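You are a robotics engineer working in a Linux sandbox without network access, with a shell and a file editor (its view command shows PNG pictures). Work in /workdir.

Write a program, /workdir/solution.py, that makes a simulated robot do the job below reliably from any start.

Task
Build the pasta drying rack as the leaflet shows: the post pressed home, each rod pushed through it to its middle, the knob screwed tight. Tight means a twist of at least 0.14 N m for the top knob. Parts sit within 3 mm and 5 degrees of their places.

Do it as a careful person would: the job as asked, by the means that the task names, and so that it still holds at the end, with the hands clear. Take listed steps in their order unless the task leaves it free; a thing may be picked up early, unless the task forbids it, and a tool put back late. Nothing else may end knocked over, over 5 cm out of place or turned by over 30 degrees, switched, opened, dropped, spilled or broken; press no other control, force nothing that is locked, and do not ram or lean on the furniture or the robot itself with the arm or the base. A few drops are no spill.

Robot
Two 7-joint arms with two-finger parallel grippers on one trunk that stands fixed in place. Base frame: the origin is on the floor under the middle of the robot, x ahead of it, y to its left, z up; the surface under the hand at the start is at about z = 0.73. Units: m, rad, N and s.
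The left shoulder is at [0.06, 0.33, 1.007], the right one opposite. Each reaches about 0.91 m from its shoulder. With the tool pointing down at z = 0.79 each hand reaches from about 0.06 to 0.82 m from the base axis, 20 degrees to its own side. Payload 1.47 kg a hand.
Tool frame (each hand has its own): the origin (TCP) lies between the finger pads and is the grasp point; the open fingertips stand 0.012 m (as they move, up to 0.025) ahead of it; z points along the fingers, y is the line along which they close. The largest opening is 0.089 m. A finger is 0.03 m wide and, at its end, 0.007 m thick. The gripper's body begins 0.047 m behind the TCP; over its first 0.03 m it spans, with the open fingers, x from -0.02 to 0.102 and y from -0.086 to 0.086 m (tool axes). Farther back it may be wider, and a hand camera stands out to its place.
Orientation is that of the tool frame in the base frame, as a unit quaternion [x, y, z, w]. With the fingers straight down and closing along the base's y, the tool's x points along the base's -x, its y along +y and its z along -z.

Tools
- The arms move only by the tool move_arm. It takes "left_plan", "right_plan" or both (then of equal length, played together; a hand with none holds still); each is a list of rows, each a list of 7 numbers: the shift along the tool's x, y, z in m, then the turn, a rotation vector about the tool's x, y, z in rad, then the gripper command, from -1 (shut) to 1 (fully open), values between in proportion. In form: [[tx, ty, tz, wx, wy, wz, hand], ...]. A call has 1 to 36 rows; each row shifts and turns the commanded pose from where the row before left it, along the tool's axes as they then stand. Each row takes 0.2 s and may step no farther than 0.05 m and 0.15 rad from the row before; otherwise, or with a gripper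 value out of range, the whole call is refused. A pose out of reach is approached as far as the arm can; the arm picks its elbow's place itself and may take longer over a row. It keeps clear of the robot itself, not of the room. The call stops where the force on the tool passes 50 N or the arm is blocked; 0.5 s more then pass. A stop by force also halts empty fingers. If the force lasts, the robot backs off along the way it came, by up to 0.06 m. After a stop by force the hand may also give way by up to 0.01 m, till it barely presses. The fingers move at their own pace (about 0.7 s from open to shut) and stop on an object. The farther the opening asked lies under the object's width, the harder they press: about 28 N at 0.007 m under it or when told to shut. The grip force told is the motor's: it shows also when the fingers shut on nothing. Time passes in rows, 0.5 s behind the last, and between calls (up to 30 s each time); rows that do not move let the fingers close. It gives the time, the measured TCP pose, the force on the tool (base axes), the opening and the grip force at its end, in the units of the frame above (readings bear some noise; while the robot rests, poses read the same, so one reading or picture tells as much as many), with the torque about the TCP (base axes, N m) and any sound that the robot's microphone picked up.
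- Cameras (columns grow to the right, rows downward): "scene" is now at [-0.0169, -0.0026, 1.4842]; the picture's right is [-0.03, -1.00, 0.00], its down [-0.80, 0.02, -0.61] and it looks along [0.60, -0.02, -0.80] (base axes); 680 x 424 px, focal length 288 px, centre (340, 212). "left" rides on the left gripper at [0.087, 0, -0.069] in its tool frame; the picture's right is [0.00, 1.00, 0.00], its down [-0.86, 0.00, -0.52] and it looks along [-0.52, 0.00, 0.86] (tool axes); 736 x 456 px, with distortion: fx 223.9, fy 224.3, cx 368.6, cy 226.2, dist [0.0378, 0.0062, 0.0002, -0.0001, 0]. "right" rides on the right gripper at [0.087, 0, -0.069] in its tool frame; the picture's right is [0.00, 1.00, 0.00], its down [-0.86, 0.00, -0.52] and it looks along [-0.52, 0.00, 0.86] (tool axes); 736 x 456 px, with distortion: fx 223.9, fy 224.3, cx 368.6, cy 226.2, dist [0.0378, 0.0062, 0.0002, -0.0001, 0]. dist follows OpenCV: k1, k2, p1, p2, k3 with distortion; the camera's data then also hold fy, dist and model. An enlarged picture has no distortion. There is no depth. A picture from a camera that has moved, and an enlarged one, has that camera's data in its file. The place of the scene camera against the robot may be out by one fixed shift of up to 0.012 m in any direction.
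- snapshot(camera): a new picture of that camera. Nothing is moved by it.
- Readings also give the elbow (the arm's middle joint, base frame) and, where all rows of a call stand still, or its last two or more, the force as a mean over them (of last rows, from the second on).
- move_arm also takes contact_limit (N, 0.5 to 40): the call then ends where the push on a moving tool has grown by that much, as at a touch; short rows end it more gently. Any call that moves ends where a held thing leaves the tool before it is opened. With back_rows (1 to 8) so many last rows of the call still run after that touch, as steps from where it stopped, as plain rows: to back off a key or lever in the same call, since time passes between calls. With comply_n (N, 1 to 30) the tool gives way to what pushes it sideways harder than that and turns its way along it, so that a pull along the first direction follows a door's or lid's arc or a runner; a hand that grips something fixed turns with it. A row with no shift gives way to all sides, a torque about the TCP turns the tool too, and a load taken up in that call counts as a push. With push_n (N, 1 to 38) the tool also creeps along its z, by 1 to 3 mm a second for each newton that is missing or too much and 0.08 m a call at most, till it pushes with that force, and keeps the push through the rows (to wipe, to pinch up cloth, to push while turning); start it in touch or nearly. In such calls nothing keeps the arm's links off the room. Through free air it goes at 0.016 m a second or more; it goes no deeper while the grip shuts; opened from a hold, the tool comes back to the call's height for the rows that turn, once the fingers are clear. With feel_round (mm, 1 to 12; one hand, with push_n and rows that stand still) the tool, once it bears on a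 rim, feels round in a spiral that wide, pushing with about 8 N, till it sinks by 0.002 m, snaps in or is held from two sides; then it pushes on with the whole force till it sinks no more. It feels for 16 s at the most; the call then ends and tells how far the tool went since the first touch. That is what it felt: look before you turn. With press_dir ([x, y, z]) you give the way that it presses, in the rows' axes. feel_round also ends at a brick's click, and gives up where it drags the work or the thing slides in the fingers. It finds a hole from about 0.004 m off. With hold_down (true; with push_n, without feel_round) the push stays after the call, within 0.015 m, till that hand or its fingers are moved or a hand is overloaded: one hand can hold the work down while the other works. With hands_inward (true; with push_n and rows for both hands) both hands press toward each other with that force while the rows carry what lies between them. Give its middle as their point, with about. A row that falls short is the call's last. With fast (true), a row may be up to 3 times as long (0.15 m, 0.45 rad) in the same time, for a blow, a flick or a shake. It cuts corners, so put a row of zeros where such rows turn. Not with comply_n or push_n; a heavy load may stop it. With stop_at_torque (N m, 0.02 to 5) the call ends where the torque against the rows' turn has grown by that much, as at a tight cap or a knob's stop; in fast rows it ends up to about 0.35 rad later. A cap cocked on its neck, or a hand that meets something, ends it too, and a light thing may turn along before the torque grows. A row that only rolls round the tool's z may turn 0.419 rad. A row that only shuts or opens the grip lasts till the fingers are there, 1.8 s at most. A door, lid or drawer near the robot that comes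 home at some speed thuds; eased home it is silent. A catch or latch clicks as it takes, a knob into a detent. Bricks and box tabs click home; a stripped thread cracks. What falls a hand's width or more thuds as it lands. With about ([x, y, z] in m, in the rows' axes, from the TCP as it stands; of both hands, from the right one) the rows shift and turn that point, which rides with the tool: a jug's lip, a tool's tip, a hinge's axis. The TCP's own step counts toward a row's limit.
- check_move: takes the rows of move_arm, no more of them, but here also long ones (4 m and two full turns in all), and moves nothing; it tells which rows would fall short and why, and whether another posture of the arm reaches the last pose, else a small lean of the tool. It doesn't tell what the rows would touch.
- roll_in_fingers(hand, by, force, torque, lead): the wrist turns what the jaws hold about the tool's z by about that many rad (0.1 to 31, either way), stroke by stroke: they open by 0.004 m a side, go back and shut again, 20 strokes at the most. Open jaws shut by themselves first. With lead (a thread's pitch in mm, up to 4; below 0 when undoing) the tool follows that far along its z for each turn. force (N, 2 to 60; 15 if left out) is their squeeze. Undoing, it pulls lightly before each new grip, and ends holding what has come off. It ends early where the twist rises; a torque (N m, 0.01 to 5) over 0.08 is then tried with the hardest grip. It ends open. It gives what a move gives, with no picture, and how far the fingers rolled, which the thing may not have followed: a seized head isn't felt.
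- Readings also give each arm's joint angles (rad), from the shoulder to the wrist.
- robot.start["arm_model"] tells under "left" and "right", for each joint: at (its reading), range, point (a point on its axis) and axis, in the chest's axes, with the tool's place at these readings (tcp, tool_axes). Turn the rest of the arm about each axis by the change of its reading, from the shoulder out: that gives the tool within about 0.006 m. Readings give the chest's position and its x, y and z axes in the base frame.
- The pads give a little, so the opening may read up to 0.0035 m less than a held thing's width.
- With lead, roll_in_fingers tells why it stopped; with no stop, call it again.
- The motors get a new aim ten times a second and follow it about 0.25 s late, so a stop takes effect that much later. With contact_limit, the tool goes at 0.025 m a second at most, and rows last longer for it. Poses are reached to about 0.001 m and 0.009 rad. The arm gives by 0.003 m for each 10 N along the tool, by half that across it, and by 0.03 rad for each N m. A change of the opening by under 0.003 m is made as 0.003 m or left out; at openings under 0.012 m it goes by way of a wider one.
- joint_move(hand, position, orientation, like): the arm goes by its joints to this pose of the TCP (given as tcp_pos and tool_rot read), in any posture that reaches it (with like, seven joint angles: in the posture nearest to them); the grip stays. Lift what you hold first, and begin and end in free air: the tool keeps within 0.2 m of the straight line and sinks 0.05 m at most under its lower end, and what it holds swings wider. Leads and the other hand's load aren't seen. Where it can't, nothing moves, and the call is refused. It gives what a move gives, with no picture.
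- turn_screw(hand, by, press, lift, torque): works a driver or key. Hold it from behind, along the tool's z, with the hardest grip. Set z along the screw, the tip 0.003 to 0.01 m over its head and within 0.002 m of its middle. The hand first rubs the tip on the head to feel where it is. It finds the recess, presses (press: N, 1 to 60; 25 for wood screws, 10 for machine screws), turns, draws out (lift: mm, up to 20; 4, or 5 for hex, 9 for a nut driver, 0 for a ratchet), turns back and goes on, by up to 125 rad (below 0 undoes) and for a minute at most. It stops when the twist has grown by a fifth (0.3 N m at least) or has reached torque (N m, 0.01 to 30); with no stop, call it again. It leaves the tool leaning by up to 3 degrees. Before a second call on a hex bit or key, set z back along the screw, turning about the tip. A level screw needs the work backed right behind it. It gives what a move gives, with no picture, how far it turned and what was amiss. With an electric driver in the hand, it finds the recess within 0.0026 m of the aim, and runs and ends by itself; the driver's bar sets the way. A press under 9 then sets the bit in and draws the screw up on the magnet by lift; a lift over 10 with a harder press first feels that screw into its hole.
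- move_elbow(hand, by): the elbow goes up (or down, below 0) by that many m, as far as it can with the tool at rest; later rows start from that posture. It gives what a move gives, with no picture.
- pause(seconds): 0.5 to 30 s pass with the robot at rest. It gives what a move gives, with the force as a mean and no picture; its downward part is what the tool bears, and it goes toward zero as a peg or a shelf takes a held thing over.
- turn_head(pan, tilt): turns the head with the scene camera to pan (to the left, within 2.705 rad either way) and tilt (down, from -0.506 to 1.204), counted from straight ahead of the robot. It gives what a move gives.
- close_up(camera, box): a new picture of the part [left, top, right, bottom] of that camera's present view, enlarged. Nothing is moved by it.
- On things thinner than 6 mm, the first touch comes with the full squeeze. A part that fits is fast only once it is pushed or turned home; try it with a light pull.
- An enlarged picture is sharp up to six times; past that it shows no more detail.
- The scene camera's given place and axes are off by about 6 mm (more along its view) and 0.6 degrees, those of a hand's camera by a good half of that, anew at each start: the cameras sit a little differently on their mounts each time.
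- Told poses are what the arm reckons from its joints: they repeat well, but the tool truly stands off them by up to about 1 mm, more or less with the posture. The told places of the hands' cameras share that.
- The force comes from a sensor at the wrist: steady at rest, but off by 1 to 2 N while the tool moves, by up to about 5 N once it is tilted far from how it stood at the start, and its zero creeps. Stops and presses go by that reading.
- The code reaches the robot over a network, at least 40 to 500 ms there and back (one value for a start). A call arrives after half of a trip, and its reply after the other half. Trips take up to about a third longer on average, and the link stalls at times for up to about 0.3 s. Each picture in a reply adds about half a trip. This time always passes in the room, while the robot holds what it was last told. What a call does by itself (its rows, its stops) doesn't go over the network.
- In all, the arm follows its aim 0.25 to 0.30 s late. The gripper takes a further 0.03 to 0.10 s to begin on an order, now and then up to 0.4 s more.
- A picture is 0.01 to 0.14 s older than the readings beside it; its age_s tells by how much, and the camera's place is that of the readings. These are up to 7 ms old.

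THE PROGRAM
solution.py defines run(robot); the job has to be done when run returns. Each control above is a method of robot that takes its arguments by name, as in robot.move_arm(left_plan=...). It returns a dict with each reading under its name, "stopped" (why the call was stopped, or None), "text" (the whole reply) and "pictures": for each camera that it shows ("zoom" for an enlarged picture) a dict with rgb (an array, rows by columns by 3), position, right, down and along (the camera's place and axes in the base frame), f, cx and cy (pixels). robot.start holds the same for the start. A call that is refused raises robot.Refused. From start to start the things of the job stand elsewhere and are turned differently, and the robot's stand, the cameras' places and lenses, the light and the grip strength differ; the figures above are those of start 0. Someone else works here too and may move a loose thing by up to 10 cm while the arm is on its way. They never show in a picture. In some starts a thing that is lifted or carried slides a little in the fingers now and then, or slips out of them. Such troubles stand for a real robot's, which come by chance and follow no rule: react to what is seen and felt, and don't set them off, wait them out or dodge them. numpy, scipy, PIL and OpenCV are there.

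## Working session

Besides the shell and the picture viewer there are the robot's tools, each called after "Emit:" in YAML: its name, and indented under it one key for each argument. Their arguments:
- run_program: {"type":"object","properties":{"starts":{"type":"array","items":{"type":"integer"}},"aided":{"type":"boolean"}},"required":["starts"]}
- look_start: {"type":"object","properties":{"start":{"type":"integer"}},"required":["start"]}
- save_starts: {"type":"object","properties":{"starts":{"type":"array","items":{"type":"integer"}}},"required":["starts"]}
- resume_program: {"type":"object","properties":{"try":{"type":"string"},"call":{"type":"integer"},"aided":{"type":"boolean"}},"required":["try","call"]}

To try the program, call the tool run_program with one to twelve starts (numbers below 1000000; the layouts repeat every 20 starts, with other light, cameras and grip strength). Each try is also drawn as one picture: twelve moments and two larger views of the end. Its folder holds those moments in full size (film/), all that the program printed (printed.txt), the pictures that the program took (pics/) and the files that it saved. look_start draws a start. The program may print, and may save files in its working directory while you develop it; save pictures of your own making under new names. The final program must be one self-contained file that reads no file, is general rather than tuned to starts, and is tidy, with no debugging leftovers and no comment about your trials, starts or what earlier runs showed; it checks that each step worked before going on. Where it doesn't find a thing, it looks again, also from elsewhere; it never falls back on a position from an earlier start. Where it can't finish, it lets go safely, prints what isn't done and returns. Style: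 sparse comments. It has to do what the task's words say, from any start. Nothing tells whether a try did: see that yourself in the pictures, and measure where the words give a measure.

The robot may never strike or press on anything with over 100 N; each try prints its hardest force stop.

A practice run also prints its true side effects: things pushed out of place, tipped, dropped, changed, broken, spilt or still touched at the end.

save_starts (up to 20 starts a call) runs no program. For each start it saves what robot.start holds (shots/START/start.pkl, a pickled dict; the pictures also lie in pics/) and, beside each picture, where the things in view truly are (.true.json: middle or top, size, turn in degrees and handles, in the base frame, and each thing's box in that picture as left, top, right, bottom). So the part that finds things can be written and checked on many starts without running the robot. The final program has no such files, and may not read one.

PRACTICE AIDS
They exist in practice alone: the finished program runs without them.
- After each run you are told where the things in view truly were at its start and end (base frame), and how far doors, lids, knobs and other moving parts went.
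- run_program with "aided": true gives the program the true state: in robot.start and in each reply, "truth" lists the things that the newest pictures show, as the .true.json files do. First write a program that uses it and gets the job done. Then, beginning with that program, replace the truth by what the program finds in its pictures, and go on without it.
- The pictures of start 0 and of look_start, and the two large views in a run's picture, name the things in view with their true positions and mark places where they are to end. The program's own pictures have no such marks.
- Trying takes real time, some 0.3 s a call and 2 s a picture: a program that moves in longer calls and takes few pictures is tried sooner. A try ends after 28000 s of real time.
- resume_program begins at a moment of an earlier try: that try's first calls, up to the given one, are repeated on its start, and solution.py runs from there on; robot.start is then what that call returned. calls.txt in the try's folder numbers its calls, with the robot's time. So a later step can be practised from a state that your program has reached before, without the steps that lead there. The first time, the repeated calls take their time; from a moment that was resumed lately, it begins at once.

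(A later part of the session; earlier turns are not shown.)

```bash
cd /workdir && cat dev/p2_vision.py dev/p2_shapes.py
```

```text
class Frame:
    """A pose to be estimated, with how far it may lie from its first guess (own axes)."""

    def __init__(self, T, shift=0.0, turn=0.0):
        self.T, self.prior = T.copy(), T.copy()
        self.slack = np.r_[np.broadcast_to(shift, 3), np.broadcast_to(turn, 3)].astype(float)

    def restart(self, shift=0.0, turn=0.0):
        """Takes the present estimate as the first guess."""
        self.__init__(self.T, shift, turn)
        return self


def chain(frames):
    T = np.eye(4)
    for frame in frames:
        T = T @ frame.T
    return T


def colours(rgb):
    log = np.log(cv2.GaussianBlur(rgb.astype(np.float32), (0, 0), 0.8) + 4)
    red, yellow = log[..., 0] - log[..., 1], log[..., 1] - log[..., 2]
    return np.dstack([log.mean(2), red - yellow, red + yellow])


def table_colour(rgb):
    """Brightness, hue and saturation of the bare table, the largest wooden area in view."""
    c = colours(rgb).reshape(-1, 3)
    c = c[c[:, 0] > 3.8]
    return np.median(c[c[:, 2] > np.percentile(c[:, 2], 93) - 0.15], axis=0)


def ramp(x, a, b):
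    return np.clip((x - a) / (b - a), 0, 1)


def sample(image, uv):
    uv = uv.astype(np.float32)
    flat = uv.reshape(-1, uv.shape[-2], 2)
    out = cv2.remap(image, flat[..., 0], flat[..., 1], cv2.INTER_LINEAR, borderMode=cv2.BORDER_REPLICATE)
    return out.reshape(uv.shape[:-1] + image.shape[2:])


class View:
    """An undistorted picture, the frames that place its camera, what is wood in it and what blocks the sight."""

    def __init__(self, pic, frames, table, clutter=()):
        self.frames, self.clutter = frames, list(clutter)
        self.f, self.centre = pic["f"], np.array([pic["cx"], pic["cy"]])
        self.size = np.array(pic["rgb"].shape[1::-1])
        self.rgb = cv2.GaussianBlur(pic["rgb"].astype(np.float32), (0, 0), 0.7)
        bright, hue, sat = np.moveaxis(colours(pic["rgb"]) - table.astype(np.float32), 2, 0)
        wood = ramp(sat, -0.26, -0.16)
        dark = ramp(hue + 0.12 * np.clip(sat - 0.05, 0, 0.4) + 0.04 * np.clip(-bright - 0.3, 0, 0.7), 0.025, 0.06)
        self.maps = {"dark": wood * dark, "pale": wood * ramp(-hue, 0.035, 0.07), "wood": wood, "bright": bright}

    def project(self, X):
        c = carry(inv(chain(self.frames)), X)
        depth = np.maximum(c[..., 2], 1e-3)
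        return self.centre + self.f * c[..., :2] / depth[..., None], depth

    def shows(self, uv, border=2):
        return np.all((uv > border) & (uv < self.size - 1 - border), axis=-1)


class Body:
    def __init__(self, shape, *frames):
        self.shape, self.frames = shape, frames

    @property
    def T(self):
        return chain(self.frames)


def hidden(X, eye, bodies):
    """Which of the points X can't be seen from eye."""
    ray = eye - X
    length = norm(ray, axis=1, keepdims=True)
    out = np.zeros(len(X), bool)
    for body in bodies:
        back = inv(body.T)
        start, way = carry(back, X), (ray / length) @ back[:3, :3].T
        low, high = body.shape.box
        with np.errstate(divide="ignore", invalid="ignore"):
            t = np.stack([(low - start) / way, (high - start) / way])
        near = np.maximum(np.nanmax(t.min(0), axis=1), 1.5 * MM)
        far = np.minimum(np.nanmin(t.max(0), axis=1), length[:, 0] - 0.02)
        k = np.flatnonzero((far > near) & ~out)
        t = near[k, None] + (far - near)[k, None] * np.linspace(0.02, 0.98, 20)
        out[k] = body.shape.inside(start[k, None] + t[..., None] * way[k, None]).any(1)
    return out


def in_line(X, eye, bodies):
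    """Which of the points X have one of the bodies before or behind them."""
    return hidden(X + 0.4 * unit(X - eye), eye, bodies)


def find_edges(view, body, blockers, reach, rough):
    """Looks across the body's expected edges, within reach (m), for the real ones."""
    T, eye = body.T, chain(view.frames)[:3, 3]
    P, along, outward, outline = body.shape.edges(carry(inv(T), eye))
    X = carry(T, P)
    uv, depth = view.project(X)
    keep = view.shows(uv, 4) & (depth > 0.03) & (outline | (not rough))
    keep[keep] = ~hidden(X[keep], eye, blockers)
    if rough:
        alike = [other for other in blockers if other is not body and other.shape.wood == body.shape.wood]
        keep[keep] = ~in_line(X[keep], eye, alike)
    tangent = view.project(X + along @ T[:3, :3].T * 1e-4)[0] - uv
    keep &= norm(tangent, axis=1) > 0.1e-4 * view.f / depth
    if keep.sum() < 3:
        return None
    P, X, uv, depth, tangent = P[keep], X[keep], uv[keep], depth[keep], unit(tangent[keep])
    normal = tangent[:, ::-1] * [1, -1]
    side = view.project(X + outward[keep] @ T[:3, :3].T * 1e-4)[0] - uv
    normal *= np.where(np.sum(side * normal, 1) < 0, -1, 1)[:, None]
    scale = view.f / depth
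    span = np.maximum(reach * scale, 2.5)
    stride = np.maximum(span / 12, 0.5)
    across = np.arange(-18, 19) * stride[:, None]
    breadth = np.clip(0.5 * MM * scale, 0.7, 2.0)[:, None, None] * np.linspace(-1.5, 1.5, 5)[:, None]
    spots = (uv[:, None, None] + breadth[..., None] * tangent[:, None, None]
             + across[:, None, :, None] * normal[:, None, None])
    if rough:
        line = sample(view.maps[body.shape.wood], spots).mean(1)
        total = np.cumsum(line, axis=1)
        mean = (total[:, 4:] - total[:, :-4]) / 4
        score = np.pad(mean[:, :-5] - mean[:, 5:], ((0, 0), (5, 4)))
        least = 0.3
    else:
        line = sample(view.rgb, spots).mean(1)
        change = np.pad(line[:, 2:] - line[:, :-2], ((0, 0), (1, 1), (0, 0))) / (2 * stride[:, None, None])
        tone = unit(line + 4)
        shade = np.sum(change * tone, 2)
        tint = norm(change - shade[..., None] * tone, axis=2)
        score = np.hypot(shade, 3 * tint) / (norm(line.mean(1), axis=1, keepdims=True) + 20)
        least = 0.012
    peak = (score >= np.roll(score, 1, 1)) & (score > np.roll(score, -1, 1))
    peak &= (np.abs(across) <= span[:, None]) & view.shows(spots[:, 2])
    best = np.argmax(score * peak * np.exp(-0.7 * (across / span[:, None]) ** 2), axis=1).clip(1, 35)
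    k = np.arange(len(best))
    a, b, c = score[k, best - 1], score[k, best], score[k, best + 1]
    offset = across[k, best] + stride * np.clip(0.5 * (a - c) / np.minimum(a - 2 * b + c, -1e-9), -1, 1)
    weight = peak[k, best] * ramp(b, least, 2.5 * least) * ramp(sample(view.maps["wood"], spots[:, 2]).max(1), 0.1, 0.4)
    return {"P": P, "uv": uv + offset[:, None] * normal, "normal": normal, "weight": weight, "scale": scale}


def residuals(view, body, edges):
    X = carry(body.T, edges["P"])
    uv, depth = view.project(X)
    return np.sum((uv - edges["uv"]) * edges["normal"], axis=1), X, uv, depth


def improve(found, free, noise):
    """One robust Gauss-Newton step on all free frames."""
    slot = {id(frame): 6 * i for i, frame in enumerate(free)}
    slack = np.maximum(np.concatenate([frame.slack for frame in free]), 1e-6)
    drift = [inv(frame.prior) @ frame.T for frame in free]
    H = np.diag(slack ** -2)
    g = np.concatenate([np.r_[D[:3, 3], rotvec(D[:3, :3])] for D in drift]) / slack ** 2
    for view, body, edges in found:
        r, X, uv, depth = residuals(view, body, edges)
        n = edges["normal"]
        pull = np.column_stack([n * view.f, -np.sum(n * (uv - view.centre), 1)]) / depth[:, None]
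        pull = pull @ chain(view.frames)[:3, :3].T
        J = np.zeros((len(r), len(g)))
        for frames, sign in ((body.frames, 1), (view.frames, -1)):
            T = np.eye(4)
            for frame in frames:
                T = T @ frame.T
                if id(frame) in slot:
                    twist = np.hstack([pull @ T[:3, :3], np.cross(X - T[:3, 3], pull) @ T[:3, :3]])
                    J[:, slot[id(frame)]:slot[id(frame)] + 6] += sign * twist
        sigma = np.hypot(0.5, noise * edges["scale"])
        w = edges["weight"] / (1 + (r / sigma / 1.5) ** 2) ** 2 / (2 * sigma) ** 2
        H += J.T @ (J * w[:, None])
        g += J.T @ (w * r)
    step = -slack * np.linalg.solve(H * np.outer(slack, slack), g * slack)
    for frame in free:
        s = step[slot[id(frame)]:][:6]
        frame.T = frame.T @ pose(s[:3], rot(s[3:]))


def fit(scenes, reach=8 * MM):
    """Fits bodies to pictures, from within reach (m) of their poses; scenes holds (view, bodies)."""
    frames = [f for view, bodies in scenes for part in [view, *bodies] for f in part.frames]
    free = list({id(f): f for f in frames if f.slack.any()}.values())
    stages = [(r, True) for r in reach * 0.6 ** np.r_[0, np.arange(8)] if r > 2 * MM]
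    stages += [(r * MM, False) for r in (1.6, 1.2, 0.9, 0.7)]
    for span, rough in stages:
        found = [(view, body, find_edges(view, body, bodies + view.clutter, span, rough))
                 for view, bodies in scenes for body in bodies]
        found = [item for item in found if item[2]]
        for noise in (0.6, 0.35, 0.2):
            improve(found, free, noise * span)


def match(view, body, others=()):
    """The share of the body's expected edges that the view shows in their places."""
    edges = find_edges(view, body, [body, *others, *view.clutter], 0.7 * MM, False)
    if not edges:
        return 0.0
    met = np.abs(residuals(view, body, edges)[0]) < np.hypot(1.0, 0.5 * MM * edges["scale"])
    return np.sum(met & (edges["weight"] > 0.3)) / (len(met) + 6)


def line_samples(a, b, n1, n2, gap):
    """Points on a straight edge between two faces with normals n1 and n2."""
    a, b = np.asarray(a, float), np.asarray(b, float)
    n = max(2, int(norm(b - a) / gap))
    P = a + (b - a) * ((np.arange(n) + 0.7) / (n + 0.4))[:, None]
    return np.stack(np.broadcast_arrays(P, unit(b - a), unit(n1), unit(n2)), 1)


def ring_samples(radius, z, slope1, slope2, n):
    """Points on a circle round z between two faces; slopes are the normals' elevations."""
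    radial = toward((np.arange(n) + 0.5) * 2 * PI / n)
    normals = [radial * np.cos(s) + EZ * np.sin(s) for s in (slope1, slope2)]
    return np.stack([radial * radius + EZ * z, np.cross(EZ, radial), *normals], 1)


def facing(samples, eye):
    P, along, n1, n2 = np.moveaxis(samples, 1, 0)
    a, b = np.sum(unit(eye - P) * n1, 1), np.sum(unit(eye - P) * n2, 1)
    seen = (np.maximum(a, b) > 0.08) & (np.abs(a) + np.abs(b) > 0.1)
    return P[seen], along[seen], (n1 + n2)[seen], (np.minimum(a, b) < 0)[seen]


def limbs(radius, heights, eye):
    """The two outlines of a cylinder round z."""
    half = np.arccos(min(radius / max(norm(eye[:2]), 1e-6), 1))
    radial = np.repeat(toward(heading(eye) + np.array([half, -half])), len(heights), axis=0)
    P = radial * radius + EZ * np.tile(heights, 2)[:, None]
    return P, 0 * P + EZ, radial, np.ones(len(P), bool)


def joined(*parts):
    return [np.concatenate(columns) for columns in zip(*parts)]


class Foot:
    """A half-lapped foot: x along it, z up from the middle of its sole."""
    wood = "dark"

    def __init__(self, notch_on_top):
        self.notch_on_top = notch_on_top
        L, W, H = FOOT
        self.box = np.array([[-L, -W, 0], [L, W, H]])
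        if notch_on_top:
            half = [(L, 0), (L, FOOT_END), (FOOT_FLAT, H), (NOTCH + BEVEL, H), (NOTCH, H - BEVEL), (NOTCH, H / 2)]
            rims, (a, b) = [(H / 2, EZ), (0, -EZ)], MORTISE
        else:
            half = [(NOTCH, H / 2), (NOTCH, 0), (L, 0), (L, FOOT_END), (FOOT_FLAT, H)]
            rims, (b, a) = [(H, EZ), (H / 2, -EZ)], MORTISE
        corners = np.array([(x, 0, z) for x, z in half] + [(-x, 0, z) for x, z in half[::-1]])
        normals = unit(np.cross(np.roll(corners, -1, 0) - corners, -EY))
        parts = []
        for i, c in enumerate(corners):
            following = corners[(i + 1) % len(corners)]
            if norm(following - c) > 0.01:
                parts += [line_samples(c + s * W * EY, following + s * W * EY, normals[i], s * EY, 0.005) for s in (1, -1)]
            concave = abs(abs(c[0]) - NOTCH) + abs(c[2] - H / 2) < 1e-6
            if normals[i] @ normals[i - 1] < 0.5 and not concave:
                parts.append(line_samples(c - W * EY, c + W * EY, normals[i], normals[i - 1], 0.003))
        for s, (rim, face) in product((1, -1), rims):
            parts.append(line_samples((s * a, -b, rim), (s * a, b, rim), face, face, 0.0015))
            parts.append(line_samples((-a, s * b, rim), (a, s * b, rim), face, face, 0.0015))
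        self.samples = np.concatenate(parts)

    def edges(self, eye):
        P, along, outward, outline = facing(self.samples, eye)
        return P, along, outward, outline & (np.abs(P[:, 0]) > NOTCH + 2 * MM)

    def inside(self, P):
        x, y, z = np.abs(P[..., 0]), np.abs(P[..., 1]), P[..., 2]
        top = np.interp(x, [FOOT_FLAT, FOOT[0]], [FOOT[2], FOOT_END])
        notch = (x < NOTCH + 0.3 * MM) & ((z > FOOT[2] / 2 - 0.3 * MM) == self.notch_on_top)
        a, b = MORTISE if self.notch_on_top else MORTISE[::-1]
        return (z < top - 0.2 * MM) & (z > 0) & (x < FOOT[0]) & (y < FOOT[1] - 0.2 * MM) & ~notch & ~((x < a) & (y < b))


class Post:
    """The post: z up from its shoulder, x along the wide side of its tenon."""
    wood = "pale"

    def __init__(self):
        R = POST_RADIUS
        self.box = np.array([[-R, -R, -TENON[2]], [R, R, POST_HEIGHT]])
        a, b, depth = TENON
        parts = [ring_samples(R, 0, 0, -PI / 2, 36), ring_samples(R, POST_HEIGHT, 0, PI / 2, 36)]
        for s in (1, -1):
            parts += [line_samples((s * a, t * b, -2 * MM), (s * a, t * b, 4 * MM - depth), s * EX, t * EY, 0.0015) for t in (1, -1)]
            parts.append(line_samples((TENON_BEVEL - a, s * b, -depth), (a - TENON_BEVEL, s * b, -depth), s * EY, -EZ, 0.0015))
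        self.samples = np.concatenate(parts)
        t = (np.arange(20) + 0.5) * 2 * PI / 20
        side, up = HOLE_RADIUS * np.cos(t), HOLE_RADIUS * np.sin(t)
        out = np.sqrt(R ** 2 - side ** 2)
        rim = np.column_stack([out, side, up])
        rim = np.stack([rim, unit(np.column_stack([side * up / out, -up, side])), unit(rim * [1, 1, 0]), -unit(rim * [0, 1, 1])], 1)
        self.rims = np.concatenate([rim @ rot(EZ * (angle + flip)).T + np.outer([1, 0, 0, 0], EZ * height)
                                    for height, angle in PLAIN_HOLES for flip in (0, PI)])

    def edges(self, eye):
        rims = self.rims[np.sum(unit(eye - self.rims[:, 0]) * self.rims[:, 2], 1) > 0.15]
        return joined(facing(self.samples, eye), limbs(POST_RADIUS, np.arange(0.003, POST_HEIGHT, 0.004), eye),
                      (rims[:, 0], rims[:, 1], rims[:, 3], np.zeros(len(rims), bool)))

    def inside(self, P):
        tenon = np.all(np.abs(P) < np.subtract(TENON, 0.2 * MM), axis=-1)
        return tenon | (norm(P[..., :2], axis=-1) < POST_RADIUS - 0.3 * MM) & (P[..., 2] > 0)


class Turned:
    """A round part about z with a cylinder as its second-lowest stretch; profile holds (radius, z)."""

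    def __init__(self, wood, profile, gap):
        self.wood, self.profile, self.gap = wood, np.array(profile), gap
        r, z = self.profile.T
        self.box = np.array([[-r.max(), -r.max(), z[0]], [r.max(), r.max(), z[-1]]])
        slopes = np.r_[-PI / 2, np.arctan2(-np.diff(r), np.diff(z)), PI / 2]
        self.rings = [ring_samples(r[i], z[i], slopes[i], slopes[i + 1], int(r[i] / 0.00035)) for i in range(len(r))]

    def edges(self, eye):
        parts = [facing(ring, eye) for ring in self.rings]
        parts[1:-1] = [[column[part[3]] for column in part] for part in parts[1:-1]]
        (radius, low), (_, high) = self.profile[1:3]
        return joined(*parts, limbs(radius, np.arange(low + self.gap / 2, high, self.gap), eye))

    def inside(self, P):
        r, z = self.profile.T
        return norm(P[..., :2], axis=-1) < np.interp(P[..., 2], z, r, 0, 0) - 0.3 * MM


class Gripper:
    """What a gripper hides, in its tool frame."""
    wood = None
    box = np.array([[-0.05, -0.09, -0.3], [0.05, 0.09, 0.027]])

    def __init__(self, opening):
        self.half = opening / 2
        self.tip = fingertip(opening)

    def inside(self, P):
        x, y, z = np.abs(P[..., 0]), np.abs(P[..., 1]) - self.half, P[..., 2] - self.tip
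        finger = (x < 0.017) & (y > -0.0003) & (y < 0.012 + 0.6 * np.clip(-z - 0.01, 0, 0.06)) & (z < 0.002)
        return finger | (P[..., 2] < -0.045) & (x < 0.032 + 0.3 * (-0.045 - P[..., 2])) & (np.abs(P[..., 1]) < 0.06)


class Link:
    """What a link of an arm hides, z along it."""
    wood, radius = None, 0.06

    def __init__(self, length):
        self.length = length
        self.box = np.array([[0, 0, 0], [0, 0, length]]) + [[-self.radius], [self.radius]]

    def inside(self, P):
        return norm(P - EZ * np.clip(P[..., 2:], 0, self.length), axis=-1) < self.radius


def fingertip(opening):
    """How far the fingertips stand ahead of the TCP."""
    return 0.025 - 0.013 * (opening / FULL_OPENING) ** 2
```

```bash
cd /workdir && cat dev/dbg0.py dev/dbg1.py dev/x2.py dev/x4.py dev/ds.py dev/t10.py lg.sh; ls; ls runs 2>/dev/null | tail -15
```

```text
import pickle as _pk, time as _time
from PIL import Image as _Image
np.set_printoptions(precision=4, suppress=True, linewidth=200)
_LOG = None
def log(*a):
    global _LOG
    if _LOG is None: _LOG = open('log.txt', 'w')
    print(*a, file=_LOG); _LOG.flush()
class Spy:
    def __init__(s, r): s.r = r; s.start = r.start; s.Refused = r.Refused; s.n = 0; s.last = r.start; s.npic = 0; s.truth = r.start.get('truth')
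    def __getattr__(s, name):
        f = getattr(s.r, name)
        def call(**kw):
            s.n += 1
            try: r = f(**kw)
            except s.r.Refused as e:
                log(f'#{s.n} {name} REFUSED {e}'); raise
            if r.get('truth'): s.truth = r['truth']
            if name in ('snapshot', 'close_up'):
                s.npic += 1
                log(f"#{s.n} pic{s.npic} {kw['camera']}")
            elif name == 'check_move':
                log(f'#{s.n} check', 'ok' if 'every row' in r['text'] else r['text'][:260].replace('\n', ' '), len(kw.get('left_plan', kw.get('right_plan'))))
            else:
                s.last = r
                hs = [h for h in ('left', 'right') if h + '_plan' in kw or kw.get('hand') == h] or ['left', 'right']
                known = ('tcp_pos','tool_rot','contact_force','mean force','wrist_torque','opening','finger_force','joint angles','elbow','chest ','head pan','joints allow')
                extra = [l for l in r['text'].split('\n') if not any(k in l.split(':')[0] for k in known) and not l.startswith('t:')]
                for h in hs:
                    o = ' '.join(f'{k}={np.round(v, 2) if k in ("press_dir", "by") else v}' for k, v in kw.items() if not k.endswith('_plan') and k not in ('position', 'orientation', 'like', 'hand'))
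                    extra = [e.replace('the force on the tool changed by as much as was asked; the commanded pose now lies on the row\'s line, as far along as the tool got', 'touch') for e in extra]
                    log(f"#{s.n} t={r['t']} {name if name != 'move_arm' else ''} {h[0].upper()} n={len(kw.get(h + '_plan', []))} {o or ''} p={r[h + '_tcp_pos']} F={r.get(h + '_mean force', r[h + '_contact_force'])} T={r[h + '_wrist_torque']} op={r[h + '_opening']}/{r[h + '_finger_force']} q={[round(v, 1) for v in r[h + '_joint angles']]} ey={r[h + '_elbow'][1]:.2f} {extra or ''}")
            return r
        return call

_n = [0]
_fit = fit
def fit(scenes, reach=8 * MM):
    _fit(scenes, reach); _last[:] = [scenes]
_last = [None]
def show(tag, scenes=None):
    scenes = scenes or _last[0]
    _n[0] += 1
    for k, (v, b) in enumerate(scenes):
        draw(v, b, f'd{_n[0]:03d}_{tag}_{k}.jpg')
    log(f'  d{_n[0]:03d}', tag, [[round(float(match(v, x, b)), 2) for x in (b if len(b) < 5 else b[:3] + b[-1:])] for v, b in scenes])
def _hook(cls, name, after):
    if not hasattr(cls, name): return
    f = getattr(cls, name)
    def g(self, *a, **k):
        try: r = f(self, *a, **k)
        except Trouble as e:
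            log('  TROUBLE in', name, e)
            if _last[0] and name in ('in_hand', 'calibrate', 'sight', 'rod_offset', 'find_rack', 'knob_gap'): show('bad_' + name)
            raise
        after(self, r, *a, **k); return r
    setattr(cls, name, g)
def _ex(self, r, arm, shape, *a):
    log('  examine', NAMES[shape], None if r is None else (six(r[0]), middle(shape, r[0])))
def _truth(self, word, near):
    t = self.robot.truth
    if t:
        c = [x['centre'] for x in t if word in x['name']]
        if c: return min(c, key=lambda p: norm(np.subtract(p, near)))
_hook(Job, 'examine', _ex)
_hook(Job, 'take', lambda self, r, arm, shape, T, goal: (log('  take', r, six(goal)), show('take' if r else 'bad_take')))
_hook(Job, 'pick', lambda self, r, *a, **k: log('  held', six(r)))
_hook(Job, 'travel', lambda self, r, arm, *c, **k: r and log('  choice', r, 'of', len(c)))
_hook(Job, 'park', lambda self, r, *a, **k: None)
_recognise = recognise
def recognise(view, shape, T, reach):
    r = _recognise(view, shape, T, reach)
    log('  recognise', NAMES[shape], 'far' if reach > 0.012 else 'hand', middle(shape, r[0]), 'axis', r[0][:3, 2].round(2), 'share %.2f' % r[1])
    if r[1] < 0.75 or shape is KNOB:
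        _n[0] += 1; draw(view, [Body(shape, Frame(r[0]))], f'd{_n[0]:03d}_rec.jpg'); log(f'  d{_n[0]:03d}')
    return r
_routes = Mover.routes
def _rts(self, arm, goal, height):
    for way in _routes(self, arm, goal, height):
        if self.post:
            P = np.array(arm.trace(way, 0.015, 0.1))
            log('  route', arm.side, 'len %.2f' % norm(np.diff(P[:, :3, 3], axis=0), axis=1).sum(), 'top %.2f' % P[:, 2, 3].max(), 'room %.3f' % self.clearance(arm, P).min())
        yield way
Mover.routes = _rts
_hook(Job, 'in_hand', lambda self, r, arm, shape, held, *a, **k: (log('  in hand', six(inv(held) @ r)), show('inhand')))
_hook(Job, 'sight', lambda self, r, arm, shape, held, *a, **k: (log('  sight: held moved', six(inv(held) @ r), 'rack', six(self.rack.T)), show('sight')))
_hook(Job, 'rod_offset', lambda self, r, k, *a: (log('  rod offset', k, six(self.rods[k].frames[2].T), 'at', self.rods[k].T[:3, 3], 'rack', six(self.rack.T), 'true', _truth(self, 'drying rod', self.rods[k].T[:3, 3])), show('offset')))
_hook(Job, 'fit_rods', lambda self, r, views, rods: len(rods) > 1 and (log('  all rods', np.array([x.frames[2].T[2, 3] * 1000 for x in rods]).round(1), np.round(r, 2)), show('rods')))
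_hook(Job, 'knob_gap', lambda self, r: (log('  knob gap', six(self.knob.frames[2].T)), show('gap')))
_hook(Job, 'find_rack', lambda self, r: (log('  find rack', six(self.rack.T)), show('rack')))
_hook(Job, 'calibrate', lambda self, r, *a: (log('  calib', six(self.rack.T), {n: six(inv(self.eyes.nominal[n]) @ m.T) for n, m in self.eyes.mount.items()}), log('  calib', [round(float(match(v, b[0])), 2) for v, b in _last[0]])))
_hook(Job, 'mate', lambda self, r, arm, home, *a, **k: log('  mate end', six(inv(home) @ arm.tcp)))
_hook(Arm, 'trim', lambda self, r, goal, *a, **k: log('  trim', six(inv(goal) @ self.tcp)))

_G = dict(LOWER=LOWER, CROSS=CROSS, POST=POST, ROD=ROD, KNOB=KNOB, Frame=Frame, Body=Body, Arm=Arm, Eyes=Eyes, Job=Job)
def save_job(job, path):
    class P(_pk.Pickler):
        def persistent_id(s, o):
            if o is job.robot: return 'robot'
            for k, v in _G.items():
                if o is v: return k
    with open(path, 'wb') as f: P(f, 4).dump(job)
def load_job(robot, path):
    class U(_pk.Unpickler):
        def persistent_load(s, k): return robot if k == 'robot' else _G[k]
    job = U(open(path, 'rb')).load()
    return job
_attempt = Job.attempt
def _att(self, name, *a):
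    i = [s[0] for s in self.steps()].index(name)
    log(f'== step {i} {name} after call {self.robot.n} cpu {_time.process_time():.0f} wall {_time.time() - _t0:.0f}')
    save_job(self, f'ck{i:02d}.pkl')
    return _attempt(self, name, *a)
Job.attempt = _att
_t0 = _time.time()
_run = run
RESUME = None
def run(robot):
    import traceback
    try:
        robot = Spy(robot)
        if RESUME:
            job = load_job(robot, f'/workdir/runs/{RESUME[0]}/ck{RESUME[1]:02d}.pkl')
            robot.n = RESUME[2]
            if len(RESUME) > 3: RESUME[3](job)
            else: job.work(RESUME[1])
        else: _run(robot)
        log(f'== end cpu {_time.process_time():.0f} wall {_time.time() - _t0:.0f}')
    except Exception:
        log(traceback.format_exc()); print(traceback.format_exc()[-600:])
def exp(job):
    r = job.robot
    job.rods = job.eyes.rods = dict(enumerate(job.built[3:])); job.built = job.built[:3]
    job.built[1].frames[1].restart([0.0004, 0.0004, 0], [0, 0, 0.015])
    for a in (job.left, job.right):
        a.read(r.start); a.aim = a.tcp.copy()
    job.right.width = 0; job.left.width = 0.01
    job.right.grip(0.048)
    job.knob = Body(KNOB, job.rack, Frame(pose(EZ * (FOOT[2] + POST_HEIGHT))), Frame(pose(EZ * 0.0075)))
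    job.work(15)
    r.snapshot(camera='scene')
RESUME = ('016_start6', 13, 668, exp)
# practice harness: three rods only, and the program's own hand lets parts fall once, to exercise the recovery
def _run(robot):
    job = Job(robot)
    HOLES[:] = [HOLES[0], HOLES[4], HOLES[8]]
    rs = np.random.RandomState(int(abs(robot.start['left_tcp_pos'][0] * 1e4 + robot.start['pictures']['scene']['rgb'].sum())) % 100000)
    todo = [ROD, KNOB] + [[POST], [CROSS], []][rs.randint(3)]
    _bring = Mover.bring
    def bring(self, arm, choices):
        if arm.load.shape in todo:
            todo.remove(arm.load.shape)
            h = rs.uniform(0.03, 0.1)
            arm.move(pose(EZ * h + rs.uniform(-0.015, 0.015, 3)) @ arm.aim @ spin(EZ * rs.uniform(-0.2, 0.2)))
            log('  TEST DROP', NAMES[arm.load.shape], h)
            arm.grip(arm.opening + 0.015); arm.grip(0)
            raise Trouble(f'test drop {NAMES[arm.load.shape]} {h:.2f}')
        return _bring(self, arm, choices)
    Mover.bring = bring
    job.work()
import re,sys,glob,json,pickle,numpy as np,cv2,importlib.util,copy
def load_mod(path='/workdir/solution.py'):
    spec=importlib.util.spec_from_file_location('solution',path); m=importlib.util.module_from_spec(spec); sys.modules['solution']=m; spec.loader.exec_module(m); return m
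def job_of(m,path):
    class U(pickle.Unpickler):
        def persistent_load(s,k): return None if k=='robot' else getattr(m,k)
        def find_class(s,mod,name):
            if hasattr(m,name) and not mod.startswith(('numpy','builtins','scipy')): return getattr(m,name)
            return super().find_class(mod,name)
    return U(open(path,'rb')).load()
def pic_of(d,k,_c={}):
    if d not in _c: _c[d]=sorted(glob.glob(d+'/pics/*_zoom.png'),key=lambda f:int(f.split('/')[-1].split('_')[0]))
    f=_c[d][k-1]; p=json.load(open(f[:-3]+'json')); p['rgb']=cv2.imread(f)[...,::-1].copy(); return p
def nums(s): return np.array(re.findall(r'-?\d+\.?\d*(?:e[-+]\d+)?',s),float)
def offsets(m,runs):
    "yields (tag, job, k, [(name,pic)], true offset, logged offset)"
    for d in runs:
        pics=[];step=0
        cks=sorted(glob.glob(d+'/ck*.pkl'))
        for l in open(d+'/log.txt'):
            x=re.match(r'#(\d+) pic(\d+) (\w+)',l)
            if x: pics.append((x.group(3),int(x.group(2)))); call=x.group(1)
            if l.startswith('== step'): step=int(l.split()[2])
            x=re.match(r'  rod offset (\d) \[(.*?)\] at \[(.*?)\] rack \[(.*?)\] true \[(.*?)\]',l)
            if x and step+1<len(cks):
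                k=int(x.group(1)); job=job_of(m,cks[step+1]); r=nums(x.group(4))
                job.rack.T=m.pose(r[:3]/1000,m.rot(r[3:]*m.DEG))
                rod=job.rods[k]; axis=m.chain(rod.frames[:2])
                true=(nums(x.group(5))-axis[:3,3])@axis[:3,2]
                yield d[-10:]+'#'+call,job,k,[(n,pic_of(d,i)) for n,i in pics[-2:]],true,nums(x.group(2))[2]/1000
def view_of(m,job,name,pic,left=None):
    e=job.eyes
    stance=m.Frame(m.camera_pose(pic)@m.inv(e.nominal[name]),0.5*m.MM,0.001)
    hands=[m.Body(m.Gripper(0.036),m.Frame(m.pose(job.post_top()-0.012*m.EZ,m.down(m.ENTRY-m.PI))))]
    if left is not None: hands.append(m.Body(m.Gripper(0.028),m.Frame(m.camera_pose(left)@m.inv(e.nominal['left']))))
    return m.View(pic,[stance,e.mount[name]],e.table[name],[*hands,*job.rods.values()])
# offline: replays the rod sightings of enter_rod with arm links as blockers
from ds import *
import kin
m=load_mod()
def arm_state(job,side,line,tcp=None):
    arm=job.left if side=='left' else job.right
    q=nums(re.search(r'q=\[(.*?)\]',line).group(1)); p=nums(re.search(r'p=\[(.*?)\]',line).group(1))
    t,R,P,A=kin.fk(side,q)
    if tcp is None: tcp=m.pose(p,R)
    q2=kin.ik(side,tcp[:3,3],tcp[:3,:3],q)
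    P=kin.fk(side,q if q2 is None else q2)[2]
    arm.tcp=tcp; arm.elbow=P[3]; arm.opening=float(re.search(r'op=([\d.]+)',line).group(1))
def sights(runs):
    for d in runs:
        pics=[];step=0;last={};held=None
        cks=sorted(glob.glob(d+'/ck*.pkl'))
        for l in open(d+'/log.txt'):
            x=re.match(r'#(\d+) pic(\d+) (\w+)',l)
            if x: pics.append((x.group(3),int(x.group(2)))); call=x.group(1)
            x=re.match(r'#\d+ t=[\d.]+ \w* ?([LR]) n=',l)
            if x: last[x.group(1)]=l
            if l.startswith('== step'): step=int(l.split()[2])
            if l.startswith('  held '):
                r=nums(l); held=m.pose(r[:3]/1000,m.rot(r[3:]*m.DEG)); first=True
            x=re.match(r'  sight: held moved \[(.*?)\] rack \[(.*?)\]',l)
            if x and 4<=step<=12:
                job=job_of(m,cks[step]); r=nums(x.group(2)); job.rack.T=m.pose(r[:3]/1000,m.rot(r[3:]*m.DEG))
                ps=[(n,pic_of(d,i)) for n,i in pics[-3:]]
                arm_state(job,'left',last['L'],m.camera_pose(ps[0][1])@m.inv(job.eyes.nominal['left'])); arm_state(job,'right',last['R'])
                r=nums(x.group(1)); D=m.pose(r[:3]/1000,m.rot(r[3:]*m.DEG))
                yield d[-10:]+'#'+call,job,step-4,first,ps,held,D
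                first=False
                held=held@D
def views_of(job,ps,links=True):
    e=job.eyes
    robot=[b for a in job.arms for b in (a.bodies() if links else a.bodies()[:1])]
    return [m.View(p,[m.Frame(m.camera_pose(p)@m.inv(e.nominal[n]),0.5*m.MM,0.001),e.mount[n]],e.table[n],[*robot,*job.rods.values()]) for n,p in ps]
if __name__=='__main__':
    ims=[]
    for tag,job,k,first,ps,held,D in sights(sorted(glob.glob('/workdir/runs/026_*'))):
        T=job.left.tcp@held@D@m.pose(-m.EZ*D[2,3]*(abs(D[2,3])>0.004))
        out=[]
        for links in (False,True):
            vs=views_of(job,ps,links)
            out.append([round(1000*(e+m.slide_to_ends(vs,T@m.pose(m.EZ*e),0.03,job.built))) for e in (0,0.01,-0.01)])
        if np.abs(out).max()>3:
            print(tag,k,first,'logged %.1f'%(D[2,3]*1000),out)
            v=vs[2]; im=m.draw(v,[m.Body(m.ROD,m.Frame(T))])
            uu,vv=np.meshgrid(np.arange(0,v.size[0],8),np.arange(0,v.size[1],8)); C=m.chain(v.frames)
            X=m.carry(C,np.c_[(uu.ravel()-v.centre[0])/v.f,(vv.ravel()-v.centre[1])/v.f,np.ones(uu.size)]*1.0)
            h=m.hidden(X,C[:3,3],v.clutter[:6])
            for a,b in zip(uu.ravel()[h],vv.ravel()[h]): cv2.circle(im,(int(a),int(b)),1,(0,0,255),-1)
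            cv2.putText(im,tag,(5,20),0,0.7,(255,0,0),2); ims.append(im)
    m.sheet(ims[:12],3,0.75)
#!/bin/bash
# lg.sh run from to
d=$(ls -d /workdir/runs/$1* | head -1); awk -v a=${2:-0} -v b=${3:-99999} '{ if (match($0,/^#[0-9]+/)) n=substr($0,2,RLENGTH-1)+0; if (n>=a && n<=b) print }' $d/log.txt | grep -v '^#[0-9]* pic' | sed 's/array(//g; s/, /,/g; s/  */ /g' | cut -c1-${4:-330}
dev
dev_old1
dev_old2
dev_old3
dev_old4
dev_old5
lg.sh
m.png
mont.py
pics
runs
shots
solution.py
start0
026_start57
026_start58
026_start59
027_start100
027_start101
027_start102
027_start103
027_start104
027_start105
027_start106
027_start107
027_start108
027_start109
027_start110
027_start111
```

```bash
cd /workdir && cp -r dev dev_old6 && ./lg.sh 027_start104 88 190 260 | head -120
```

```text
#88 t=116.1 R n=1 p=[0.6224,-0.4369,0.8457] F=[-0.2,0.3,-0.08] T=[-0.04,-0.04,0.0] op=0.02/0.1 q=[2.0,-1.0,-1.9,1.7,-0.9,1.2,-0.1] ey=-0.54 
#89 t=117.2 R n=2 p=[0.6225,-0.4436,0.9058] F=[-0.2,0.1,0.2] T=[0.0,-0.04,-0.01] op=0.02/0.0 q=[2.0,-0.9,-1.8,1.6,-0.8,1.3,-0.1] ey=-0.53 
#90 check ok 3
#91 t=119.9 R n=10 p=[0.3902,-0.4487,1.0507] F=[0.1,0.5,-0.2] T=[-0.07,0.02,0.0] op=0.02/0.0 q=[0.9,-0.9,-0.9,2.2,-0.6,1.6,0.3] ey=-0.52 
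 find rack [ 550.48 -158.3 730.12 0.02 -0.04 -4.44]
 d006 rack [[0.89]]
 recognise cross foot far [ 0.6791 -0.4621 0.754 ] axis [0. 0. 1.] share 0.88
 recognise cross foot far [ 0.6799 -0.4626 0.7531] axis [-0. 0.01 1. ] share 0.86
#97 check ok 2
#98 t=125.7 R n=7 p=[0.579,-0.4587,0.9308] F=[-0.2,0.5,-0.1] T=[-0.08,-0.05,-0.02] op=0.0888/0.1 q=[1.4,-0.7,-1.6,2.2,-1.0,0.7,0.4] ey=-0.53 
 recognise cross foot hand [ 0.676 -0.4591 0.7526] axis [-0. 0. 1.] share 0.92
 examine cross foot ([ 675.99,-459.15, 737.62, -0.1 , 0.05, 178.98]),[ 0.676 ,-0.4591, 0.7526]))
#101 check ok 2
#102 t=128.5 R n=5 p=[0.6291,-0.4598,0.8329] F=[0.0,0.0,0.3] T=[-0.01,-0.01,0.02] op=0.0888/0.0 q=[2.1,-0.9,-2.0,1.7,-0.9,1.2,0.3] ey=-0.52 
#103 t=129.5 R n=2 p=[0.631,-0.458,0.8348] F=[0.0,0.2,-0.1] T=[-0.03,-0.01,0.0] op=0.0888/0.1 q=[2.1,-0.9,-2.0,1.7,-0.9,1.2,0.3] ey=-0.52 
#105 t=132.5 R n=4 contact_limit=6 p=[0.6319,-0.4582,0.7919] F=[-1.1,-0.4,2.0] T=[0.06,0.02,0.05] op=0.0888/0.2 q=[2.1,-1.0,-2.1,1.7,-1.0,1.1,0.3] ey=-0.53 ['stopped in row 3 (right hand): touch']
#106 t=133.3 R n=1 p=[0.632,-0.4579,0.7921] F=[-0.86,-0.48,2.08] T=[0.07,0.01,0.05] op=0.0892/0.8 q=[2.1,-1.0,-2.1,1.7,-1.0,1.1,0.3] ey=-0.53 
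#107 t=134.3 R n=2 p=[0.631,-0.4588,0.8504] F=[0.0,0.3,-0.3] T=[-0.05,0.0,0.0] op=0.0888/0.1 q=[2.1,-0.9,-2.0,1.6,-0.9,1.2,0.3] ey=-0.52 
 take False [ 631.26 -458.32 764.96 -179.83 1.58 -0.04]
 d007 bad_take [[0.92],[0.94]]
#108 check ok 1
#109 t=136.0 R n=5 p=[0.5776,-0.454,0.932] F=[-0.2,0.7,-0.3] T=[-0.09,-0.05,-0.04] op=0.0888/0.0 q=[1.4,-0.7,-1.6,2.2,-1.0,0.7,0.4] ey=-0.52 
 recognise cross foot hand [ 0.676 -0.4592 0.7526] axis [-0. -0.01 1. ] share 0.95
 examine cross foot ([ 676.02,-459.06, 737.56, -0.13, -1.04, 179.01]),[ 0.676 ,-0.4592, 0.7526]))
#112 check ok 6
#113 t=143.0 R n=26 p=[0.7209,-0.4607,0.8333] F=[0.1,0.4,-0.1] T=[-0.06,0.0,0.01] op=0.0888/0.1 q=[2.4,-1.3,-1.8,1.1,-1.2,1.5,-2.9] ey=-0.50 
#115 t=146.0 R n=4 contact_limit=6 p=[0.7203,-0.4598,0.7914] F=[-1.0,-0.3,1.6] T=[0.03,0.04,0.06] op=0.0888/0.1 q=[2.3,-1.3,-1.9,1.1,-1.2,1.4,-2.9] ey=-0.50 ['stopped in row 4 (right hand): touch']
#116 t=146.8 R n=1 p=[0.7204,-0.4596,0.7915] F=[-0.85,-0.37,1.37] T=[0.02,0.01,0.06] op=0.0888/0.8 q=[2.3,-1.3,-1.9,1.1,-1.2,1.4,-2.9] ey=-0.50 
#117 t=147.8 R n=2 p=[0.72,-0.4605,0.8504] F=[0.2,0.0,-0.3] T=[-0.01,0.03,-0.01] op=0.0888/0.1 q=[2.3,-1.3,-1.8,1.1,-1.2,1.5,-2.9] ey=-0.50 
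 take False [ 721.1 -460.01 765.62 1.51 179.72 1.11]
 d008 bad_take [[0.93],[0.95]]
#118 check ok 5
#119 t=153.7 R n=26 p=[0.5778,-0.4542,0.9306] F=[0.0,0.4,-0.2] T=[-0.05,-0.03,-0.03] op=0.0888/0.0 q=[1.4,-0.6,-1.6,2.2,-1.0,0.7,0.4] ey=-0.51 
 recognise cross foot hand [ 0.6763 -0.4589 0.7526] axis [-0. -0.01 1. ] share 0.94
 examine cross foot ([ 676.36,-458.81, 737.63, -0.06, -0.86, 179.03]),[ 0.6763,-0.4589, 0.7526]))
 TROUBLE in travel the right hand found no way
#122 check ok 2
#123 t=157.5 R n=10 p=[0.4,-0.379,1.0684] F=[0.1,0.4,0.0] T=[-0.06,0.0,-0.01] op=0.0888/0.0 q=[0.8,-1.1,-0.6,2.5,-0.8,1.2,0.5] ey=-0.53 
 recognise cross foot far [ 0.6767 -0.4588 0.7498] axis [-0. -0.01 1. ] share 0.90
#126 check ok 2
#127 t=160.7 R n=7 p=[0.5788,-0.453,0.9282] F=[0.1,0.2,-0.2] T=[-0.03,-0.01,-0.02] op=0.0888/0.1 q=[1.4,-0.7,-1.6,2.2,-1.0,0.7,0.4] ey=-0.51 
 recognise cross foot hand [ 0.6762 -0.459 0.7526] axis [-0. -0. 1.] share 0.94
 examine cross foot ([ 676.2 ,-458.98, 737.56, -0.03, -0.04, 179.03]),[ 0.6762,-0.459 , 0.7526]))
 TROUBLE in travel the right hand found no way
#130 check ok 2
#131 t=164.7 R n=7 p=[0.5202,-0.499,1.0688] F=[-0.1,0.1,-0.3] T=[-0.01,-0.04,0.0] op=0.0888/0.1 q=[1.0,-0.8,-1.1,2.1,-0.8,1.1,0.2] ey=-0.53 
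 recognise cross foot far [ 0.6759 -0.4585 0.7524] axis [ 0. -0.01 1. ] share 0.95
#134 check ok 1
#135 t=168.4 R n=5 p=[0.5788,-0.4531,0.9309] F=[-0.1,0.3,-0.3] T=[-0.04,-0.04,-0.01] op=0.0888/0.1 q=[1.4,-0.7,-1.6,2.2,-1.0,0.7,0.4] ey=-0.52 
 recognise cross foot hand [ 0.6761 -0.4589 0.7526] axis [-0. -0.02 1. ] share 0.94
 examine cross foot ([ 676.11,-458.64, 737.65, -0.09, -1.71, 179.08]),[ 0.6761,-0.4589, 0.7526]))
 TROUBLE in travel the right hand found no way
#138 check ok 3
#139 t=173.3 R n=15 p=[0.2804,-0.2486,1.067] F=[0.0,0.3,-0.4] T=[-0.04,-0.03,-0.02] op=0.0888/0.1 q=[0.9,-1.3,-0.1,2.7,-0.5,1.4,0.9] ey=-0.55 
#140 t=174.3 R n=2 p=[0.2807,-0.2499,1.0702] F=[-0.1,0.5,-0.4] T=[-0.07,-0.04,-0.03] op=0.0888/0.1 q=[0.9,-1.3,-0.1,2.7,-0.5,1.4,0.8] ey=-0.55 
 recognise cross foot far [ 0.5457 -0.4515 0.7521] axis [0.04 0.98 0.21] share 0.41
 d009
#143 check ok 2
#144 t=178.7 R n=9 p=[0.4696,-0.4483,0.9412] F=[0.0,0.5,-0.1] T=[-0.08,0.0,-0.02] op=0.0888/0.0 q=[1.0,-0.9,-1.2,2.4,-1.0,1.0,0.5] ey=-0.54 
 recognise cross foot hand [ 0.6039 -0.4574 0.7468] axis [-0.13 -0. 0.99] share 0.41
 d010
 examine cross foot None
 TROUBLE in pick no cross foot could be picked up
#147 t=181.7 pause L n=0 seconds=0.5 p=[0.39,0.4499,1.0502] F=[-0.34,-0.07,-0.13] T=[0.02,-0.05,-0.01] op=0.0888/0.0 q=[0.8,-0.7,-0.8,2.2,-0.5,1.5,0.2] ey=0.48 
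#147 t=181.7 pause R n=0 seconds=0.5 p=[0.4705,-0.4486,0.9412] F=[-0.2,0.46,-0.23] T=[-0.06,-0.04,-0.03] op=0.0888/0.0 q=[1.0,-0.9,-1.2,2.4,-1.0,1.0,0.5] ey=-0.54 
#148 t=182.8 pause L n=0 seconds=0.5 p=[0.39,0.4499,1.0502] F=[-0.32,-0.06,-0.13] T=[0.02,-0.06,0.0] op=0.0888/0.1 q=[0.8,-0.7,-0.8,2.2,-0.5,1.5,0.2] ey=0.48 
#148 t=182.8 pause R n=0 seconds=0.5 p=[0.4705,-0.4486,0.9412] F=[-0.19,0.45,-0.26] T=[-0.08,-0.03,-0.03] op=0.0888/0.0 q=[1.0,-0.9,-1.2,2.4,-1.0,1.0,0.5] ey=-0.54 
#149 t=183.6 R n=1 p=[0.4705,-0.4486,0.9412] F=[-0.2,0.45,-0.27] T=[-0.07,-0.06,-0.02] op=0.0888/0.0 q=[1.0,-0.9,-1.2,2.4,-1.0,1.0,0.5] ey=-0.54 
#150 t=184.6 R n=2 p=[0.4517,-0.4479,0.9987] F=[-0.1,0.0,-0.4] T=[-0.03,-0.05,0.0] op=0.0888/0.0 q=[0.9,-0.9,-1.0,2.4,-0.9,1.2,0.4] ey=-0.54 
#151 check ok 2
#152 t=186.2 R n=4 p=[0.3894,-0.4492,1.0512] F=[0.3,0.3,-0.3] T=[-0.04,0.04,0.0] op=0.0888/0.0 q=[1.0,-0.9,-0.9,2.2,-0.6,1.6,0.3] ey=-0.52 
 find rack [ 550.35 -158.14 730.12 0.02 -0.04 -4.43]
 d011 rack [[0.86]]
 recognise cross foot far [ 0.68 -0.4628 0.7527] axis [-0. 0.01 1. ] share 0.87
 recognise cross foot far [ 0.6794 -0.4624 0.7535] axis [-0. 0.01 1. ] share 0.86
#158 check ok 2
#159 t=192.7 R n=7 p=[0.5804,-0.4579,0.9307] F=[0.0,0.4,-0.3] T=[-0.05,-0.02,-0.02] op=0.0888/0.1 q=[1.4,-0.7,-1.5,2.2,-1.1,0.8,0.5] ey=-0.53 
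 recognise cross foot hand [ 0.6761 -0.4591 0.7526] axis [-0. -0.01 1. ] share 0.94
 examine cross foot ([ 676.13,-458.93, 737.63, -0.04, -0.87, 179.04]),[ 0.6761,-0.4591, 0.7526]))
#162 check ok 2
#163 t=196.3 R n=5 p=[0.6309,-0.4596,0.8333] F=[0.4,0.3,-0.4] T=[-0.05,0.05,-0.01] op=0.0888/0.1 q=[2.1,-0.9,-2.0,1.7,-0.9,1.2,0.3] ey=-0.53 
#165 t=199.3 R n=4 contact_limit=6 p=[0.6312,-0.4583,0.7918] F=[-0.2,0.0,0.8] T=[0.02,0.04,0.03] op=0.0888/0.8 q=[2.1,-1.0,-2.0,1.7,-1.0,1.1,0.3] ey=-0.53 ['stopped in row 3 (right hand): touch']
#166 t=200.8 R n=1 p=[0.6312,-0.4582,0.7917] F=[0.12,0.1,1.1] T=[0.07,0.07,0.02] op=0.0888/0.4 q=[2.1,-1.0,-2.0,1.7,-1.0,1.1,0.3] ey=-0.53 
#167 t=201.8 R n=2 p=[0.6304,-0.4586,0.8505] F=[0.4,0.4,-0.7] T=[-0.09,0.07,0.0] op=0.0888/0.0 q=[2.0,-0.9,-1.9,1.6,-0.9,1.2,0.3] ey=-0.53 
 take False [ 631.15 -458.31 764.95 -179.6 1.52 -0.03]
 d012 bad_take [[0.94],[0.94]]
#168 check ok 1
#169 t=203.7 R n=5 p=[0.5777,-0.4539,0.9315] F=[-0.1,0.7,-0.5] T=[-0.09,-0.05,-0.04] op=0.0888/0.1 q=[1.4,-0.7,-1.5,2.2,-1.0,0.7,0.5] ey=-0.52 
 recognise cross foot hand [ 0.676 -0.4591 0.7528] axis [-0. -0. 1.] share 0.95
 examine cross foot ([ 676.04,-459.08, 737.83, -0.02, -0.37, 179.09]),[ 0.676 ,-0.4591, 0.7528]))
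#172 check ok 6
#173 t=210.7 R n=26 p=[0.721,-0.4606,0.8332] F=[0.1,0.4,-0.3] T=[-0.06,0.02,0.0] op=0.0888/0.0 q=[2.4,-1.3,-1.8,1.1,-1.2,1.5,-2.9] ey=-0.49 
#175 t=213.7 R n=4 contact_limit=6 p=[0.7205,-0.4604,0.792] F=[-0.8,-0.4,0.9] T=[0.03,0.04,0.05] op=0.0888/0.6 q=[2.3,-1.3,-1.9,1.1,-1.2,1.4,-2.9] ey=-0.50 ['stopped in row 3 (right hand): touch']
#176 t=214.4 R n=1 p=[0.7206,-0.4602,0.7922] F=[-0.66,-0.33,0.89] T=[0.01,0.04,0.04] op=0.0888/0.7 q=[2.3,-1.3,-1.9,1.1,-1.2,1.4,-2.9] ey=-0.50 
#177 t=215.6 R n=2 p=[0.7206,-0.4604,0.8523] F=[0.0,0.5,-0.3] T=[-0.08,0.0,0.0] op=0.0888/0.0 q=[2.4,-1.3,-1.8,1.1,-1.2,1.5,-2.9] ey=-0.49 
 take False [ 721.11 -459.84 765.69 1.42 179.71 0.37]
 d013 bad_take [[0.95],[0.94]]
#178 check ok 5
#179 t=221.5 R n=26 p=[0.5791,-0.4536,0.9318] F=[0.3,0.9,-0.4] T=[-0.13,0.01,-0.05] op=0.0888/0.0 q=[1.4,-0.7,-1.6,2.2,-1.0,0.7,0.4] ey=-0.52 
 recognise cross foot hand [ 0.6759 -0.459 0.7528] axis [-0. -0.01 1. ] share 0.96
 examine cross foot ([ 675.89,-458.82, 737.79, -0.11, -0.92, 179.03]),[ 0.6759,-0.459 , 0.7528]))
 TROUBLE in travel the right hand found no way
#182 check ok 2
#183 t=225.3 R n=10 p=[0.4003,-0.3794,1.0703] F=[0.3,0.6,-0.4] T=[-0.07,0.0,-0.04] op=0.0888/0.0 q=[0.8,-1.1,-0.6,2.5,-0.8,1.2,0.5] ey=-0.53 
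 recognise cross foot far [ 0.6768 -0.4586 0.75 ] axis [-0. -0.01 1. ] share 0.89
#186 check ok 2
#187 t=228.5 R n=7 p=[0.5788,-0.4533,0.9295] F=[0.2,0.0,-0.8] T=[-0.01,-0.02,0.0] op=0.0888/0.0 q=[1.4,-0.7,-1.6,2.2,-1.0,0.7,0.4] ey=-0.52 
 recognise cross foot hand [ 0.6761 -0.4591 0.7526] axis [-0. 0. 1.] share 0.93
 examine cross foot ([ 676.09,-459.12, 737.57, -0.15, -0.01, -1.01]),[ 0.6761,-0.4591, 0.7526]))
 TROUBLE in travel the right hand found no way
#190 check ok 2
```

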